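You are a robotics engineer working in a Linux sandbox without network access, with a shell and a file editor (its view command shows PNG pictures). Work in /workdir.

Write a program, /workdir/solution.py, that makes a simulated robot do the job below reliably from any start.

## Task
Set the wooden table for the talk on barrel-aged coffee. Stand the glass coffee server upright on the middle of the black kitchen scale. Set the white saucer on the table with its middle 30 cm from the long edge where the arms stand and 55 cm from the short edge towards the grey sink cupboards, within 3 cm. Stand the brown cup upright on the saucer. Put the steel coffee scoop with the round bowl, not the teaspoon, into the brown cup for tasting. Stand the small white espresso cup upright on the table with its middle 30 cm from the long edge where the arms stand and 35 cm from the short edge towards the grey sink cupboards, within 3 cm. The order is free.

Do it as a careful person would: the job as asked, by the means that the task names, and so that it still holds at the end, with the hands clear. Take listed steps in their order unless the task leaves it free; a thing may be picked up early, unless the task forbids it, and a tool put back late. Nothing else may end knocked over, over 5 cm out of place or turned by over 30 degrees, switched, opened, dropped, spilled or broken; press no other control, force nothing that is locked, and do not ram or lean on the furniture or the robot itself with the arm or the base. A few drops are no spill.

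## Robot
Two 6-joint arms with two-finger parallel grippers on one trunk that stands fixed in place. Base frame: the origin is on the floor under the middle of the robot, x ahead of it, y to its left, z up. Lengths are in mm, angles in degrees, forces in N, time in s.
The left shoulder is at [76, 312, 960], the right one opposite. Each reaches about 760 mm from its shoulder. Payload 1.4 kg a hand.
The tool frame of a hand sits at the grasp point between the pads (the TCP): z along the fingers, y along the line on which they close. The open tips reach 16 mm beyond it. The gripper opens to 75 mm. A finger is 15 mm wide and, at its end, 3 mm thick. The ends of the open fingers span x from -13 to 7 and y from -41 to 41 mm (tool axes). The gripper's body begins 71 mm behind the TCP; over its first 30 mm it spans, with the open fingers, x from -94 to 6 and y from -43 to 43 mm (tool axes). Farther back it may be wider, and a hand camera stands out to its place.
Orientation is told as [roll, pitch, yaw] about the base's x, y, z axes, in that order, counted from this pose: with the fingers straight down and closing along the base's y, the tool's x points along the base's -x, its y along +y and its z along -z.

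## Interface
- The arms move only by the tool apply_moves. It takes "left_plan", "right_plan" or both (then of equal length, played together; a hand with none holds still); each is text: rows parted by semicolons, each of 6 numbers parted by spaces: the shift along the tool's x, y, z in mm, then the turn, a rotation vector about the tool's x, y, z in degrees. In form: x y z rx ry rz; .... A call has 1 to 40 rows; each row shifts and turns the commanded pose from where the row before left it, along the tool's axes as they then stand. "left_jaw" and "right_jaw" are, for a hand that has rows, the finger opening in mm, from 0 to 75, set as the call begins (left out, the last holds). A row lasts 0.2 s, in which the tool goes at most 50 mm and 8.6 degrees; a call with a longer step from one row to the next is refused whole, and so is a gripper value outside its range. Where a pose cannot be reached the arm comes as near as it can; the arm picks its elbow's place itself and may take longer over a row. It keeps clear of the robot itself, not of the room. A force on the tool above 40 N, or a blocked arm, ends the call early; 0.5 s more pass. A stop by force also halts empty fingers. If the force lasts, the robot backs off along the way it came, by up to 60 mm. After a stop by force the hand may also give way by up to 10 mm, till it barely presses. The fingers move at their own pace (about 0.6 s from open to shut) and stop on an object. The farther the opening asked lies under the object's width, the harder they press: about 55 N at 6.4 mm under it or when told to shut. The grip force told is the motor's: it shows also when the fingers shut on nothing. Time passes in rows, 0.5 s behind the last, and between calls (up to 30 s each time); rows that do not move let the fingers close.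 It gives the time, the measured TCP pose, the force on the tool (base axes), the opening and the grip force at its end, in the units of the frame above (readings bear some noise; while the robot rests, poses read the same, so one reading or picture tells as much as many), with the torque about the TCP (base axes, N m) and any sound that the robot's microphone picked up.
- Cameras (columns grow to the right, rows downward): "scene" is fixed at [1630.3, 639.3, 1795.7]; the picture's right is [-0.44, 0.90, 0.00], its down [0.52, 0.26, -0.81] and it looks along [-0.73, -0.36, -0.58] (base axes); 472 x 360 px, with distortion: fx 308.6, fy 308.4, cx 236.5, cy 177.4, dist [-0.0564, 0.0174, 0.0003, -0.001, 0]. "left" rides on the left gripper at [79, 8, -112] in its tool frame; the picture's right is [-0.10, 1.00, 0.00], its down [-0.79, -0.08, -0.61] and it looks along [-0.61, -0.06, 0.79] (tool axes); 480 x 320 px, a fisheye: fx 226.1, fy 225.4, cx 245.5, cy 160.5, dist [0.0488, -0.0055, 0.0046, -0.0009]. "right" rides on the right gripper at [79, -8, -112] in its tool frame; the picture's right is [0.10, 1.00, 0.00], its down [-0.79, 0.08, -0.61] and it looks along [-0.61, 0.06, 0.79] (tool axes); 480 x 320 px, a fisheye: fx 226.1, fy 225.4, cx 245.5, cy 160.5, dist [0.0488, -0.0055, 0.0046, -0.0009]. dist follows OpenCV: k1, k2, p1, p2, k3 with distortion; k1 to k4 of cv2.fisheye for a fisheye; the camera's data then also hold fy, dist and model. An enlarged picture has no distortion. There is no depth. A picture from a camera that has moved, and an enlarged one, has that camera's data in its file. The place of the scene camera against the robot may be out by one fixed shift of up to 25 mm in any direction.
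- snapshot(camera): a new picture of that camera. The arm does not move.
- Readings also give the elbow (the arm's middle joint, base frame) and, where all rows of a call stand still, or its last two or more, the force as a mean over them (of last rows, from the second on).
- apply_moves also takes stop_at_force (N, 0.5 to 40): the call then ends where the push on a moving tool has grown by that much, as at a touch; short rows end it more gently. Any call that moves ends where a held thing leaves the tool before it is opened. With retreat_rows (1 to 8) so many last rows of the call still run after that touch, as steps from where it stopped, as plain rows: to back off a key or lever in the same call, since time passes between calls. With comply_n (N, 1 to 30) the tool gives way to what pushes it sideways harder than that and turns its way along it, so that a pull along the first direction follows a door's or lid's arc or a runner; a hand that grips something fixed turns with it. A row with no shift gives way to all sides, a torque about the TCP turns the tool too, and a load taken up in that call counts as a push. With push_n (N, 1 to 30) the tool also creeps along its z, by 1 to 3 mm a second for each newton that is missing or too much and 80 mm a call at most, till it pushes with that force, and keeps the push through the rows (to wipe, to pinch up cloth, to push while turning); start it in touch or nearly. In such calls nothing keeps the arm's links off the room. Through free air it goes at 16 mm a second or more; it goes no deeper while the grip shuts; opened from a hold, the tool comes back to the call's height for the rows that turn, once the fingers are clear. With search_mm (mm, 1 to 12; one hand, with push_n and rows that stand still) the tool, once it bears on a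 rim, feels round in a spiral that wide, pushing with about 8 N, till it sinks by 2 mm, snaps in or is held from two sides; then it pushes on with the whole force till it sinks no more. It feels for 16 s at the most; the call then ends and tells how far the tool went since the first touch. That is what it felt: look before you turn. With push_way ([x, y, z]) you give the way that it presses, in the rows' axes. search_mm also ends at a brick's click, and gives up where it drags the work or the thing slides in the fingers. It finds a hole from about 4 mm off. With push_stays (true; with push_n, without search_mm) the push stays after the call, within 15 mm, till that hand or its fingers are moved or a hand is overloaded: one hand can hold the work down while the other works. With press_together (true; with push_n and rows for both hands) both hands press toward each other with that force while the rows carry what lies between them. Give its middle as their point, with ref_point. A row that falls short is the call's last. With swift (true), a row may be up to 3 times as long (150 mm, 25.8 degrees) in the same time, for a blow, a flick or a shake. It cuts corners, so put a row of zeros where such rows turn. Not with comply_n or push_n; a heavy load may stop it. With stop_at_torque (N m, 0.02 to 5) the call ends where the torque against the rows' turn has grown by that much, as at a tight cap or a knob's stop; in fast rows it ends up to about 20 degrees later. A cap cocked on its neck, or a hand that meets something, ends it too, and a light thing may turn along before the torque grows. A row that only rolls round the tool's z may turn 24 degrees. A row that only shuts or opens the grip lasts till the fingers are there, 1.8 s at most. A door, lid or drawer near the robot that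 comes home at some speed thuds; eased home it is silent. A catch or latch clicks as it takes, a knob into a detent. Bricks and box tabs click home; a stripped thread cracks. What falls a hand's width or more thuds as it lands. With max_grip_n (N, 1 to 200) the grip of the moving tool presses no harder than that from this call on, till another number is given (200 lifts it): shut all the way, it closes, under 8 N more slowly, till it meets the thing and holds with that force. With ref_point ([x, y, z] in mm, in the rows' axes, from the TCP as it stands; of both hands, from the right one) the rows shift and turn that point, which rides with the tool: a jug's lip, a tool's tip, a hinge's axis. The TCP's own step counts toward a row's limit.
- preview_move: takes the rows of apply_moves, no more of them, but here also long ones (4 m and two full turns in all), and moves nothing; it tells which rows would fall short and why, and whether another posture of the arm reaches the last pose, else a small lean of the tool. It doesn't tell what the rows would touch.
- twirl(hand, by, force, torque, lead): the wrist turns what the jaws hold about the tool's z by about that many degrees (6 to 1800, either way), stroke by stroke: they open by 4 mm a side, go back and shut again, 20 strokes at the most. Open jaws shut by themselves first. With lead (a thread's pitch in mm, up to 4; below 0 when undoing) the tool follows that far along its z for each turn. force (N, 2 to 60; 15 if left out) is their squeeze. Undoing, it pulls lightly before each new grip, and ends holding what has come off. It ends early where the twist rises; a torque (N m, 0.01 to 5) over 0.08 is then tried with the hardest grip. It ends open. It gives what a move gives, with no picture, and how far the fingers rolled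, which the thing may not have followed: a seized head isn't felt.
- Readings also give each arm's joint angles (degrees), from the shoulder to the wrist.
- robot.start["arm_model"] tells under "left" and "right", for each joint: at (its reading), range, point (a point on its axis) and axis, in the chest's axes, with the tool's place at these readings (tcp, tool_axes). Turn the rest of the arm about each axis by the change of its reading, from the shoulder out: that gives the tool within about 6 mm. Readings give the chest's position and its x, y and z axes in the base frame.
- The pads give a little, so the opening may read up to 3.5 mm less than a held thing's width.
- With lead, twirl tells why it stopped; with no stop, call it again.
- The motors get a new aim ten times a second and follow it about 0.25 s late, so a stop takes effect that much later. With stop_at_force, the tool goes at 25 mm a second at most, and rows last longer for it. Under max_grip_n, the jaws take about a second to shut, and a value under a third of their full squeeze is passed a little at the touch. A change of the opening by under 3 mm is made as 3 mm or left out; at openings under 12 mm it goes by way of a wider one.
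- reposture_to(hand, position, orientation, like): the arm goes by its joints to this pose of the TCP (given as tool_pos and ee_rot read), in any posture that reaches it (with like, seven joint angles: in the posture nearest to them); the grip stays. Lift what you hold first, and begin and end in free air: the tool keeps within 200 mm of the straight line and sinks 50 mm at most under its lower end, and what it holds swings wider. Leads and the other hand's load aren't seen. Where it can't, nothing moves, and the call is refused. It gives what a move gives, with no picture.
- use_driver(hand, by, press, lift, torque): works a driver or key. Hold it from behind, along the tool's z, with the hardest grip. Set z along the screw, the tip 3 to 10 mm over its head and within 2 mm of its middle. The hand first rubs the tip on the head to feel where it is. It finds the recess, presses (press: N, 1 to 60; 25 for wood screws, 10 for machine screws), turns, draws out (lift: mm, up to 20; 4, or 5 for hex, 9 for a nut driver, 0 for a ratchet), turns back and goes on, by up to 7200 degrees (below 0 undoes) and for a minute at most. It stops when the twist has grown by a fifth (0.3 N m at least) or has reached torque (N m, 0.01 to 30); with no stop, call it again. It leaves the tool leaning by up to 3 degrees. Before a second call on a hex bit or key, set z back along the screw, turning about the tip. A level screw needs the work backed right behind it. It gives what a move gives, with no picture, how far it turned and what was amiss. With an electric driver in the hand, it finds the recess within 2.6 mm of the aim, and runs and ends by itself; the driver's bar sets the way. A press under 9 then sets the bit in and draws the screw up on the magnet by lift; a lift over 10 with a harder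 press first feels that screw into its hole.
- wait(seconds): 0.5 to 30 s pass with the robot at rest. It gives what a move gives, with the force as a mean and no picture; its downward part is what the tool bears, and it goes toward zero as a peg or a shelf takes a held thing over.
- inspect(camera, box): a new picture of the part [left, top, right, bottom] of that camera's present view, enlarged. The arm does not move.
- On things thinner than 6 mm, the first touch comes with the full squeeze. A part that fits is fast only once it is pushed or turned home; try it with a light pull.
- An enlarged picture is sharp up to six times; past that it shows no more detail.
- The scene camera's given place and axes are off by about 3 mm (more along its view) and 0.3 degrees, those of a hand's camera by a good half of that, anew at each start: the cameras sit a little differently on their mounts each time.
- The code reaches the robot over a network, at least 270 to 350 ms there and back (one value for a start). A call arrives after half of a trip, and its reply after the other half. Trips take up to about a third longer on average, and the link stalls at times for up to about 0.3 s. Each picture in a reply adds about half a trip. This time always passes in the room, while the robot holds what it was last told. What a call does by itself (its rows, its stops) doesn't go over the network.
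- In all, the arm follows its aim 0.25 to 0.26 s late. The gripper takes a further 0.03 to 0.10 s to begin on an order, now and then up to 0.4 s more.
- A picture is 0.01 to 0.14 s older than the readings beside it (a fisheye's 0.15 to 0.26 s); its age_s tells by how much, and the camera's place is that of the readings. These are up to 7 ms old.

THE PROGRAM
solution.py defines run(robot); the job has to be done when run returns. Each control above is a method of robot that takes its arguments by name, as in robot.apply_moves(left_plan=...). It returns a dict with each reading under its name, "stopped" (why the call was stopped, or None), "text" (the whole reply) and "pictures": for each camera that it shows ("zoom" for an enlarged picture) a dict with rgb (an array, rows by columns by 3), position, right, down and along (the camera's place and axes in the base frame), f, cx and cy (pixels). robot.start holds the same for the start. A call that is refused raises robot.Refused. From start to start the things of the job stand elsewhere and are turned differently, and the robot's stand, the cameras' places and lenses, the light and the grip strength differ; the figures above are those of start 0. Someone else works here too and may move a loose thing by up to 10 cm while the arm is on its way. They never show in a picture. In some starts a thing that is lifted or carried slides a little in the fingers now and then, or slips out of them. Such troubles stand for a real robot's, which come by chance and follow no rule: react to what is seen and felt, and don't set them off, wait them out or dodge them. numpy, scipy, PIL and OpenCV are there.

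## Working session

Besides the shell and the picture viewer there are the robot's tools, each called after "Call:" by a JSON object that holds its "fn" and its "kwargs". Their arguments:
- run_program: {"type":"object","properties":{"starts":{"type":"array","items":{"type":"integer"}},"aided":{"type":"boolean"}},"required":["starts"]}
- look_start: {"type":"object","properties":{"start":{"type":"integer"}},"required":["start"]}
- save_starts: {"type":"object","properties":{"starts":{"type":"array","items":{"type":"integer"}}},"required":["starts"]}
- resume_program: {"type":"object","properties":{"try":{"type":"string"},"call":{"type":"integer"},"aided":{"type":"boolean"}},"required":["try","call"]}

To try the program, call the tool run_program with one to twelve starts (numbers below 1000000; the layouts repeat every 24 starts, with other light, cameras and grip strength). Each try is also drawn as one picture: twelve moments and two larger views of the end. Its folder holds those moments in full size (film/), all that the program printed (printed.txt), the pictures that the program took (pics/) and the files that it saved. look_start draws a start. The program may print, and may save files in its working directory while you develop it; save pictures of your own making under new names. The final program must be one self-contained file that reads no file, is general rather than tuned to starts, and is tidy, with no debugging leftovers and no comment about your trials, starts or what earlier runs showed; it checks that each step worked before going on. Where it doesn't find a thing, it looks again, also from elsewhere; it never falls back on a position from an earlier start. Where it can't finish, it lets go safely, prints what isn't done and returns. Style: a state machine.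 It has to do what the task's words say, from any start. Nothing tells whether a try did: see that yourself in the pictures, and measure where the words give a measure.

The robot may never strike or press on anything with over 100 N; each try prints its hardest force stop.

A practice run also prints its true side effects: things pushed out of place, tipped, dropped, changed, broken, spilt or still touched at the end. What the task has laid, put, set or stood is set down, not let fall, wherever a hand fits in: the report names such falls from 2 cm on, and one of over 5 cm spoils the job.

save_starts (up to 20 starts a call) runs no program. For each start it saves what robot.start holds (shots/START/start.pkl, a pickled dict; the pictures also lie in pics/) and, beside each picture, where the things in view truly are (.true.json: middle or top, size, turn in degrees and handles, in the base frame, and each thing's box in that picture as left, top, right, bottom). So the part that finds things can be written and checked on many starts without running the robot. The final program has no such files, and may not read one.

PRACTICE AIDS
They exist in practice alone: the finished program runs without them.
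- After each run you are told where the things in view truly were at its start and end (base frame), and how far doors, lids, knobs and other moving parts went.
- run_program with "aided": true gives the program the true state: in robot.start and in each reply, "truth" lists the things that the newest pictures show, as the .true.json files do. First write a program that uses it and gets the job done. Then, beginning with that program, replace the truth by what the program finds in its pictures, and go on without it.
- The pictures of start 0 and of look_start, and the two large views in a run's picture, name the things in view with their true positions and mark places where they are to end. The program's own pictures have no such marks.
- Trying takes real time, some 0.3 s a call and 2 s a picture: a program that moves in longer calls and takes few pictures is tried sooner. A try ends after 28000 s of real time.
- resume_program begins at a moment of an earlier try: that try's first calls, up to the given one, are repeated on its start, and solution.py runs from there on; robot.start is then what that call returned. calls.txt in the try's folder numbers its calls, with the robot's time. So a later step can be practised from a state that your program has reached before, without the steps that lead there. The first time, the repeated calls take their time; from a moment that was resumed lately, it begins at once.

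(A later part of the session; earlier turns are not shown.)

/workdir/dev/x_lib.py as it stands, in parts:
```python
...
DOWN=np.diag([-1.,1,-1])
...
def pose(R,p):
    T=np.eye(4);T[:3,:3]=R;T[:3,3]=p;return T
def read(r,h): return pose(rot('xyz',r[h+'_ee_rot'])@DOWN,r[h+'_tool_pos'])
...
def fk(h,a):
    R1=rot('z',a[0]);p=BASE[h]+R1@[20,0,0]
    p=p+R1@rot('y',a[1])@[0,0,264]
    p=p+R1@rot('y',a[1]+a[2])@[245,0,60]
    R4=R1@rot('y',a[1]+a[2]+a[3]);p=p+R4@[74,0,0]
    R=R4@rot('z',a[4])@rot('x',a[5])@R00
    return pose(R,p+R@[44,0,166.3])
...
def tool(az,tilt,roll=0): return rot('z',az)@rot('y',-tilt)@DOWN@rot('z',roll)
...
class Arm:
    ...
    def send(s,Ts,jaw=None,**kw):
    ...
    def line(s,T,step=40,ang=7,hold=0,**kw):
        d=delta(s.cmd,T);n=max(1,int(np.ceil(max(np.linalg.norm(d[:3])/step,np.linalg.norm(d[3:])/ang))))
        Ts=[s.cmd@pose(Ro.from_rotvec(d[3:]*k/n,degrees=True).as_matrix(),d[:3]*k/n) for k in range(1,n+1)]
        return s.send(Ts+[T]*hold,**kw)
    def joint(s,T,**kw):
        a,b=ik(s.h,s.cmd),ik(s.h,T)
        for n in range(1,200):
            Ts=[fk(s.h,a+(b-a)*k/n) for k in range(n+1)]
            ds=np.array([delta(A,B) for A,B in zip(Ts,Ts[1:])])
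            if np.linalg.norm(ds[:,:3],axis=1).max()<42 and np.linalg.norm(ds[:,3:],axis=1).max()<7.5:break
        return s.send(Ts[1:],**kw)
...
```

View /workdir/dev/m.png

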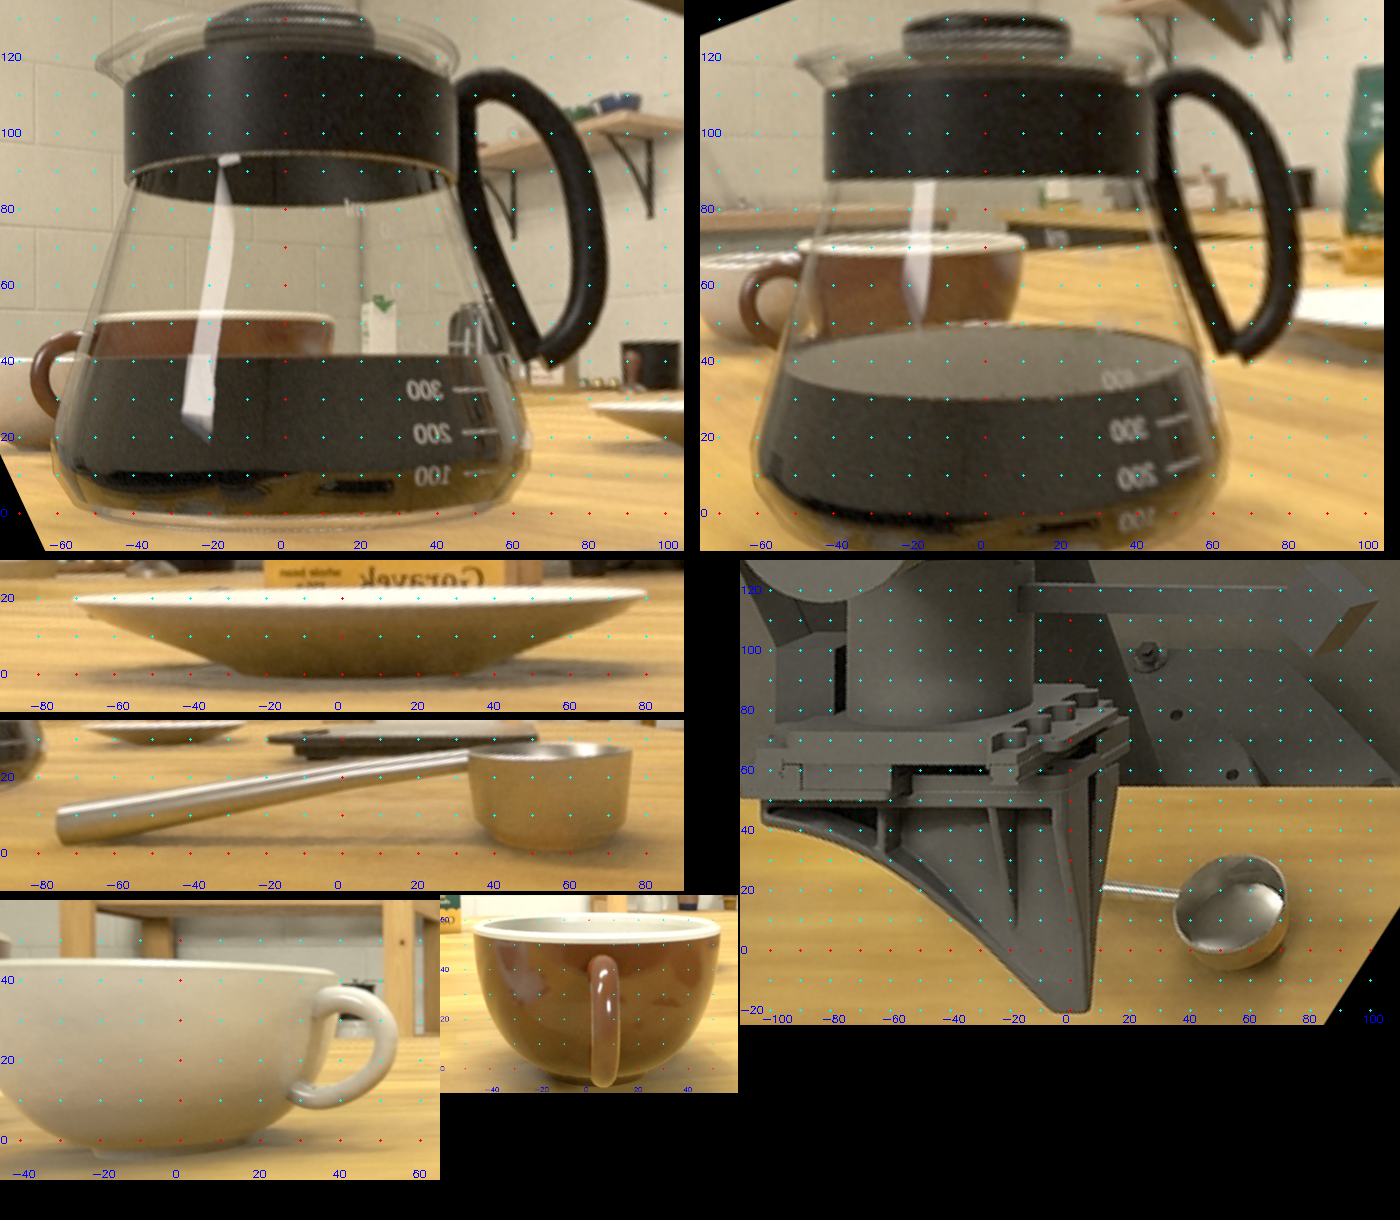

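```bash
cd /workdir; cat > dev/x3.py <<'E'
def run(robot):
    L=Arm(robot,'left');R=Arm(robot,'right')
    T=R.cmd.copy();T[2,3]=1020;R.line(T)
    R.joint(pose(tool(-20,20,0),[500,-450,960]))
    print(robot.preview_move(right_plan='0 0 0 0 0 0'))
    print(robot.preview_move(right_plan='0 0 0 0 0 0; -400 0 0 0 0 0'))
    for z in (930,920,915,910,905,900,895):
        R.line(pose(tool(-20,20,0),[500,-450,z]),jaw=20)
    R.line(pose(tool(-20,20,0),[500,-450,950]))
    r=R.line(pose(tool(-20,20,0),[500,-450,890]),step=5,stop_at_force=8)
    print(r['text'][:300]);print({k:v for k,v in r.items() if not k.startswith(('left','right','text'))})
    R.cmd=read(r,'right')
    R.send([R.cmd]*2)
    R.line(pose(tool(-20,20,0),[500,-450,980]))
    R.line(pose(tool(-20,20,0),[500,-450,960]))
    r=R.line(pose(tool(-20,20,0),[700,-500,960]))
    print(r['text'][:300],r['text'][-400:])
    R.line(pose(tool(-20,20,0),[500,-450,980]))
    T=pose(tool(-20,20,0),[500,-450,1000])
    r=robot.reposture_to(hand='right',position=list(T[:3,3]),orientation=list(Ro.from_matrix(T[:3,:3]@DOWN).as_euler('xyz',degrees=True)))
    print(r['clock'],r['text'][-300:],read(r,'right')[:3,3]);R.cmd=T
    R.send([R.cmd]*2)
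    R.joint(fk('right',np.array([-75,-30,30,50,0,0.])))
    r=robot.snapshot(camera='scene');print(r.keys(),r['text'])
E
cat dev/x_lib.py dev/x3.py > solution.py
```

```text
(no output)
```

Call:
{"fn": "run_program", "kwargs": {"starts": [14], "aided": true}}

```text
start 14: the program crashed; ended at 22 s after 17 calls; force stops 0; side effects: none; picture: runs/006_start14/film.png
truly, at the start (base frame, mm): coffee server middle [493.0, 76.0, 960.0], turned -147.0 degrees; kitchen scale pan top [738.0, 259.0, 918.0], turned -90.0 degrees; saucer middle [783.0, -17.0, 910.0], turned 96.0 degrees; tasting table top [900.0, -75.0, 900.0], turned -90.0 degrees; coffee cup middle [531.0, -97.0, 929.0], turned 10.0 degrees; espresso cup middle [516.0, -232.0, 922.0], turned 86.0 degrees; coffee scoop middle [455.0, 288.0, 912.0], turned -101.0 degrees; server lid middle [484.0, 70.0, 1017.0], turned -147.0 degrees; kitchen scale middle [720.0, 259.0, 909.0], turned -90.0 degrees
truly, at the end (base frame, mm): coffee server middle [493.0, 76.0, 960.0], turned -147.0 degrees; kitchen scale pan top [738.0, 259.0, 918.0], turned -90.0 degrees; saucer middle [783.0, -17.0, 910.0], turned 96.0 degrees; tasting table top [900.0, -75.0, 900.0], turned -90.0 degrees; coffee cup middle [531.0, -97.0, 929.0], turned 10.0 degrees; espresso cup middle [516.0, -232.0, 922.0], turned 86.0 degrees; coffee scoop middle [455.0, 288.0, 912.0], turned -101.0 degrees; server lid middle [484.0, 70.0, 1017.0], turned -147.0 degrees; kitchen scale middle [720.0, 259.0, 909.0], turned -90.0 degrees
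140.0], 'yaw': -90.0}, {'name': 'saucer', 'centre': [783.0, -17.0, 910.0], 'size': [150.0, 148.0, 20.0], 'yaw': 96.0, 'tilt': 0, 'foot_top_z': [900.0, 920.0]}, {'name': 'tasting table', 'top': [900.0, -75.0, 900.0], 'size': [1165.0, 960.0], 'yaw': -90.0}, {'name': 'coffee cup', 'centre': [531.0, -97.0, 929.0], 'size': [125.0, 99.0, 59.0], 'yaw': 10.0, 'tilt': 0, 'foot_top_z': [900.0, 959.0], 'handles': [[475.0, -107.0, 934.0]]}, {'name': 'espresso cup', 'centre': [516.0, -232.0, 922.0], 'size': [93.0, 73.0, 44.0], 'yaw': 86.0, 'tilt': 0, 'foot_top_z': [900.0, 944.0], 'handles': [[514.0, -274.0, 925.0]]}, {'name': 'coffee scoop', 'centre': [455.0, 288.0, 912.0], 'size': [147.0, 40.0, 25.0], 'yaw': -101.0, 'tilt': 1, 'foot_top_z': [898.0, 925.0]}, {'name': 'server lid', 'centre': [484.0, 70.0, 1017.0], 'size': [79.0, 79.0, 22.0], 'yaw': -147.0, 'tilt': 0, 'foot_top_z': [1006.0, 1028.0]}, {'name': 'kitchen scale', 'centre': [720.0, 259.0, 909.0], 'size': [170.0, 220.0, 18.0], 'yaw': -90.0, 'tilt': 0, 'foot_top_z': [900.0, 918.0]}], 'pictures': {}}
right t 18.0 cmd [ 499.6 -446.3  917. ] err [-0.1 -1.  -0.8] [0.  0.1 0.1] qerr [-0.2  0.2 -0.2  0.1  0.   0. ] F [-7.4, 3.4, -1.7] M [-0.02, -0.04, -0.02] gap 19.6 0.1 None []
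right t 19.2 cmd [ 500. -450.  980.] err [-1.6  0.2  2.1] [ 0.1  0.  -0. ] qerr [-0.  -0.2 -0.   0.3 -0.1 -0. ] F [-9.4, 3.9, -3.6] M [-0.03, -0.09, 0.03] gap 19.6 0.1 None []
right t 20.2 cmd [ 500. -450.  960.] err [ 2.3 -0.8  7.2] [ 0.1 -0.4  0. ] qerr [-0.   0.4 -2.1  1.4 -0.1 -0. ] F [4.1, -0.2, 2.9] M [0.01, 0.07, 0.0] gap 19.6 0.1 None []
Traceback (most recent call last):
  File "solution.py", line 79, in run
    r=R.line(pose(tool(-20,20,0),[700,-500,960]))
  File "solution.py", line 55, in line
    return s.send(Ts+[T]*hold,**kw)
           ~~~~~~^^^^^^^^^^^^^^^^^^
  File "solution.py", line 49, in send
    print(s.h,'t',r['clock'],'cmd',A[:3,3],'err',T[:3,3]-A[:3,3],delta(A,T)[3:],'qerr',canon(r,s.h)-ik(s.h,A),'F',r[s.h+'_wrist_force'],'M',r[s.h+'_wrist_torque'],'gap',r[s.h+'_finger_gap'],r[s.h+'_grip_force'],r['stopped'],list(r['pictures']))
                                                                                       ~~~~~~~~~~~~^~~~~~~~~~
TypeError: unsupported operand type(s) for -: 'float' and 'NoneType'
```

```bash
cd /workdir; d=$(ls -d runs/* | tail -1); head -c 6500 $d/printed.txt
```

```text
right t 1.5 cmd [ 305.6 -298.5 1020. ] err [ 1.8  0.2 -2.1] [-0.   0.4  0. ] qerr [ 0.   0.7 -0.2 -0.1  0.   0. ] F [-3.5, 0.1, -3.0] M [0.03, -0.06, -0.01] gap 75.0 0.0 None []
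right t 3.7 cmd [ 500. -450.  960.] err [-2.1  6.   0.9] [-0.3  0.4 -0.6] qerr [ 0.6 -0.5  0.6  0.4  0.1 -0. ] F [-7.6, 2.9, -2.5] M [0.01, 0.03, 0.02] gap 75.0 0.2 None []
{'stopped': None, 'text': 'every row is in reach', 'every row is in reach': '', 'truth': [{'name': 'coffee server', 'centre': [493.0, 76.0, 960.0], 'size': [147.0, 124.0, 119.0], 'yaw': -147.0, 'tilt': 0, 'foot_top_z': [900.0, 1019.0], 'handles': [[549.0, 111.0, 970.0]]}, {'name': 'kitchen scale pan', 'top': [738.0, 259.0, 918.0], 'size': [146.0, 140.0], 'yaw': -90.0}, {'name': 'saucer', 'centre': [783.0, -17.0, 910.0], 'size': [150.0, 148.0, 20.0], 'yaw': 96.0, 'tilt': 0, 'foot_top_z': [900.0, 920.0]}, {'name': 'tasting table', 'top': [900.0, -75.0, 900.0], 'size': [1165.0, 960.0], 'yaw': -90.0}, {'name': 'coffee cup', 'centre': [531.0, -97.0, 929.0], 'size': [125.0, 99.0, 59.0], 'yaw': 10.0, 'tilt': 0, 'foot_top_z': [900.0, 959.0], 'handles': [[475.0, -107.0, 934.0]]}, {'name': 'espresso cup', 'centre': [516.0, -232.0, 922.0], 'size': [93.0, 73.0, 44.0], 'yaw': 86.0, 'tilt': 0, 'foot_top_z': [900.0, 944.0], 'handles': [[514.0, -274.0, 925.0]]}, {'name': 'coffee scoop', 'centre': [455.0, 288.0, 912.0], 'size': [147.0, 40.0, 25.0], 'yaw': -101.0, 'tilt': 1, 'foot_top_z': [898.0, 925.0]}, {'name': 'server lid', 'centre': [484.0, 70.0, 1017.0], 'size': [79.0, 79.0, 22.0], 'yaw': -147.0, 'tilt': 0, 'foot_top_z': [1006.0, 1028.0]}, {'name': 'kitchen scale', 'centre': [720.0, 259.0, 909.0], 'size': [170.0, 220.0, 18.0], 'yaw': -90.0, 'tilt': 0, 'foot_top_z': [900.0, 918.0]}], 'pictures': {}}
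{'stopped': None, 'text': 'right hand would fall short: row 2 (row 2: joint 4 at its end (1 is at the shoulder); short by 354.0 mm and 0.0 degrees; no clear posture reaches the last pose from here)', 'right hand would fall short': 'row 2 (row 2: joint 4 at its end (1 is at the shoulder); short by 354.0 mm and 0.0 degrees; no clear posture reaches the last pose from here)', 'truth': [{'name': 'coffee server', 'centre': [493.0, 76.0, 960.0], 'size': [147.0, 124.0, 119.0], 'yaw': -147.0, 'tilt': 0, 'foot_top_z': [900.0, 1019.0], 'handles': [[549.0, 111.0, 970.0]]}, {'name': 'kitchen scale pan', 'top': [738.0, 259.0, 918.0], 'size': [146.0, 140.0], 'yaw': -90.0}, {'name': 'saucer', 'centre': [783.0, -17.0, 910.0], 'size': [150.0, 148.0, 20.0], 'yaw': 96.0, 'tilt': 0, 'foot_top_z': [900.0, 920.0]}, {'name': 'tasting table', 'top': [900.0, -75.0, 900.0], 'size': [1165.0, 960.0], 'yaw': -90.0}, {'name': 'coffee cup', 'centre': [531.0, -97.0, 929.0], 'size': [125.0, 99.0, 59.0], 'yaw': 10.0, 'tilt': 0, 'foot_top_z': [900.0, 959.0], 'handles': [[475.0, -107.0, 934.0]]}, {'name': 'espresso cup', 'centre': [516.0, -232.0, 922.0], 'size': [93.0, 73.0, 44.0], 'yaw': 86.0, 'tilt': 0, 'foot_top_z': [900.0, 944.0], 'handles': [[514.0, -274.0, 925.0]]}, {'name': 'coffee scoop', 'centre': [455.0, 288.0, 912.0], 'size': [147.0, 40.0, 25.0], 'yaw': -101.0, 'tilt': 1, 'foot_top_z': [898.0, 925.0]}, {'name': 'server lid', 'centre': [484.0, 70.0, 1017.0], 'size': [79.0, 79.0, 22.0], 'yaw': -147.0, 'tilt': 0, 'foot_top_z': [1006.0, 1028.0]}, {'name': 'kitchen scale', 'centre': [720.0, 259.0, 909.0], 'size': [170.0, 220.0, 18.0], 'yaw': -90.0, 'tilt': 0, 'foot_top_z': [900.0, 918.0]}], 'pictures': {}}
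right t 5.9 cmd [ 500. -450.  930.] err [1.6 4.9 2.5] [-0.3 -0.3 -0.4] qerr [ 0.6 -0.4  0.1 -0.1  0.1  0.1] F [2.9, -1.1, 1.9] M [-0.02, 0.03, 0.05] gap 19.6 0.1 None []
right t 7.0 cmd [ 500. -450.  920.] err [1.6 4.  4. ] [-0.3 -0.5 -0.4] qerr [ 0.5 -0.5 -0.   0.1  0.1  0.1] F [2.2, -0.3, 2.0] M [-0.01, 0.06, 0.02] gap 19.6 0.0 None []
right t 8.0 cmd [ 500. -450.  915.] err [1.9 2.5 5.6] [-0.3 -0.7 -0.2] qerr [ 0.3 -0.6 -0.2  0.1  0.1  0.1] F [1.8, -0.3, 1.5] M [0.0, 0.08, -0.01] gap 19.6 0.1 None []
right t 9.1 cmd [ 500. -450.  910.] err [2.  2.7 6. ] [-0.3 -0.7 -0.2] qerr [ 0.3 -0.5 -0.4  0.3  0.1  0.1] F [3.8, -0.5, 3.0] M [0.04, 0.08, 0.02] gap 19.6 0.0 None []
right t 10.1 cmd [ 500. -450.  905.] err [1.8 2.4 9.2] [-0.3 -0.7 -0.2] qerr [ 0.3 -0.6 -1.   0.9  0.1  0.1] F [4.6, -0.7, 5.6] M [0.03, 0.03, 0.02] gap 19.6 0.1 None []
right t 11.2 cmd [ 500. -450.  900.] err [ 1.8  2.4 13.9] [-0.3 -0.9 -0.2] qerr [ 0.3 -1.1 -1.3  1.5  0.1  0.1] F [5.7, -1.0, 8.1] M [0.01, 0.09, -0.01] gap 19.6 0.1 None []
right t 12.2 cmd [ 500. -450.  895.] err [ 1.7  2.4 18.7] [-0.3 -1.2 -0.2] qerr [ 0.3 -1.5 -1.7  2.   0.2  0.1] F [4.8, -0.4, 9.7] M [-0.01, 0.0, 0.02] gap 19.6 0.1 None []
right t 13.4 cmd [ 500. -450.  950.] err [-0.8  3.2 -0.3] [-0.3 -0.2 -0.2] qerr [ 0.3 -0.7  1.2 -0.7  0.2  0.1] F [-1.7, 1.1, -2.1] M [-0.04, -0.06, -0.01] gap 19.6 0.0 None []
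right t 16.7 cmd [ 500. -450.  890.] err [-0.4  3.7 27. ] [-0.3 -0.3 -0.3] qerr [ 0.3 -1.6 -3.6  4.9  0.2  0.1] F [1.0, -1.0, 0.5] M [0.02, 0.09, 0.0] gap 19.6 0.1 stopped in row 12 (right hand): the force on the tool changed by as much as was asked; the commanded pose now lies on the row's line, as far along as the tool got []
clock: 16.7
left_tool_pos: [305.7, 299.9, 885.1]
left_ee_rot: [0.4, -0.1, -0.5]
left_wrist_force: [-0.1, -0.3, 0.6]
left_wrist_torque: [0.03, -0.04, 0.0]
left_finger_gap: 75.0
left_grip_force: 0.0
left_joint angles: [0.3, 7.8, 0.0, 118.3, 53.8, 90.4, -0.2]
left_elbow: [116.1, 300.0, 1222.0]
right_to
{'stopped': "stopped in row 12 (right hand): the force on the tool changed by as much as was asked; the commanded pose now lies on the row's line, as far along as the tool got", 'clock': 16.7, 'chest position': [0.1, -0.1, 960.1], 'chest axes': [[1.0, 0.0, 0.0], [0.0, 1.0, 0.0], [0.0, 0.0, 1.0]], 'stopped in row 12 (right hand)': "the force on the tool changed by as much as was asked; the commanded pose now lies on the row's line, as far along as the tool got", 'truth': [{'name': 'coffee server', 'centre': [493.0, 76.0, 960.0], 'size': [147.0, 124.0, 119.0], 'yaw': -147.0, 'tilt': 0, 'foot_top_z': [900.0, 1019.0], 'handles': [[549.0, 111.0, 970.0]]}, {'name': 'kitchen scale pan', 'top': [738.0, 259.0, 918.0], 'size': [146.0, 140.0], 'yaw': -90.0}, {'name': 'saucer', 'centre': [783.0, -17.0, 910.0], 'size': [150.0, 148.0, 20.0], 'yaw': 96.0, 'tilt': 0, 'foot_top_z': [900.0, 920.0]}, {'name': 'tasting table', 'top': [900.0, -75.0, 900.0], 'size': [1165.0, 960.0], 'yaw': -90.0}, {'name': 'coffee cup', 'centre': [531.0
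```

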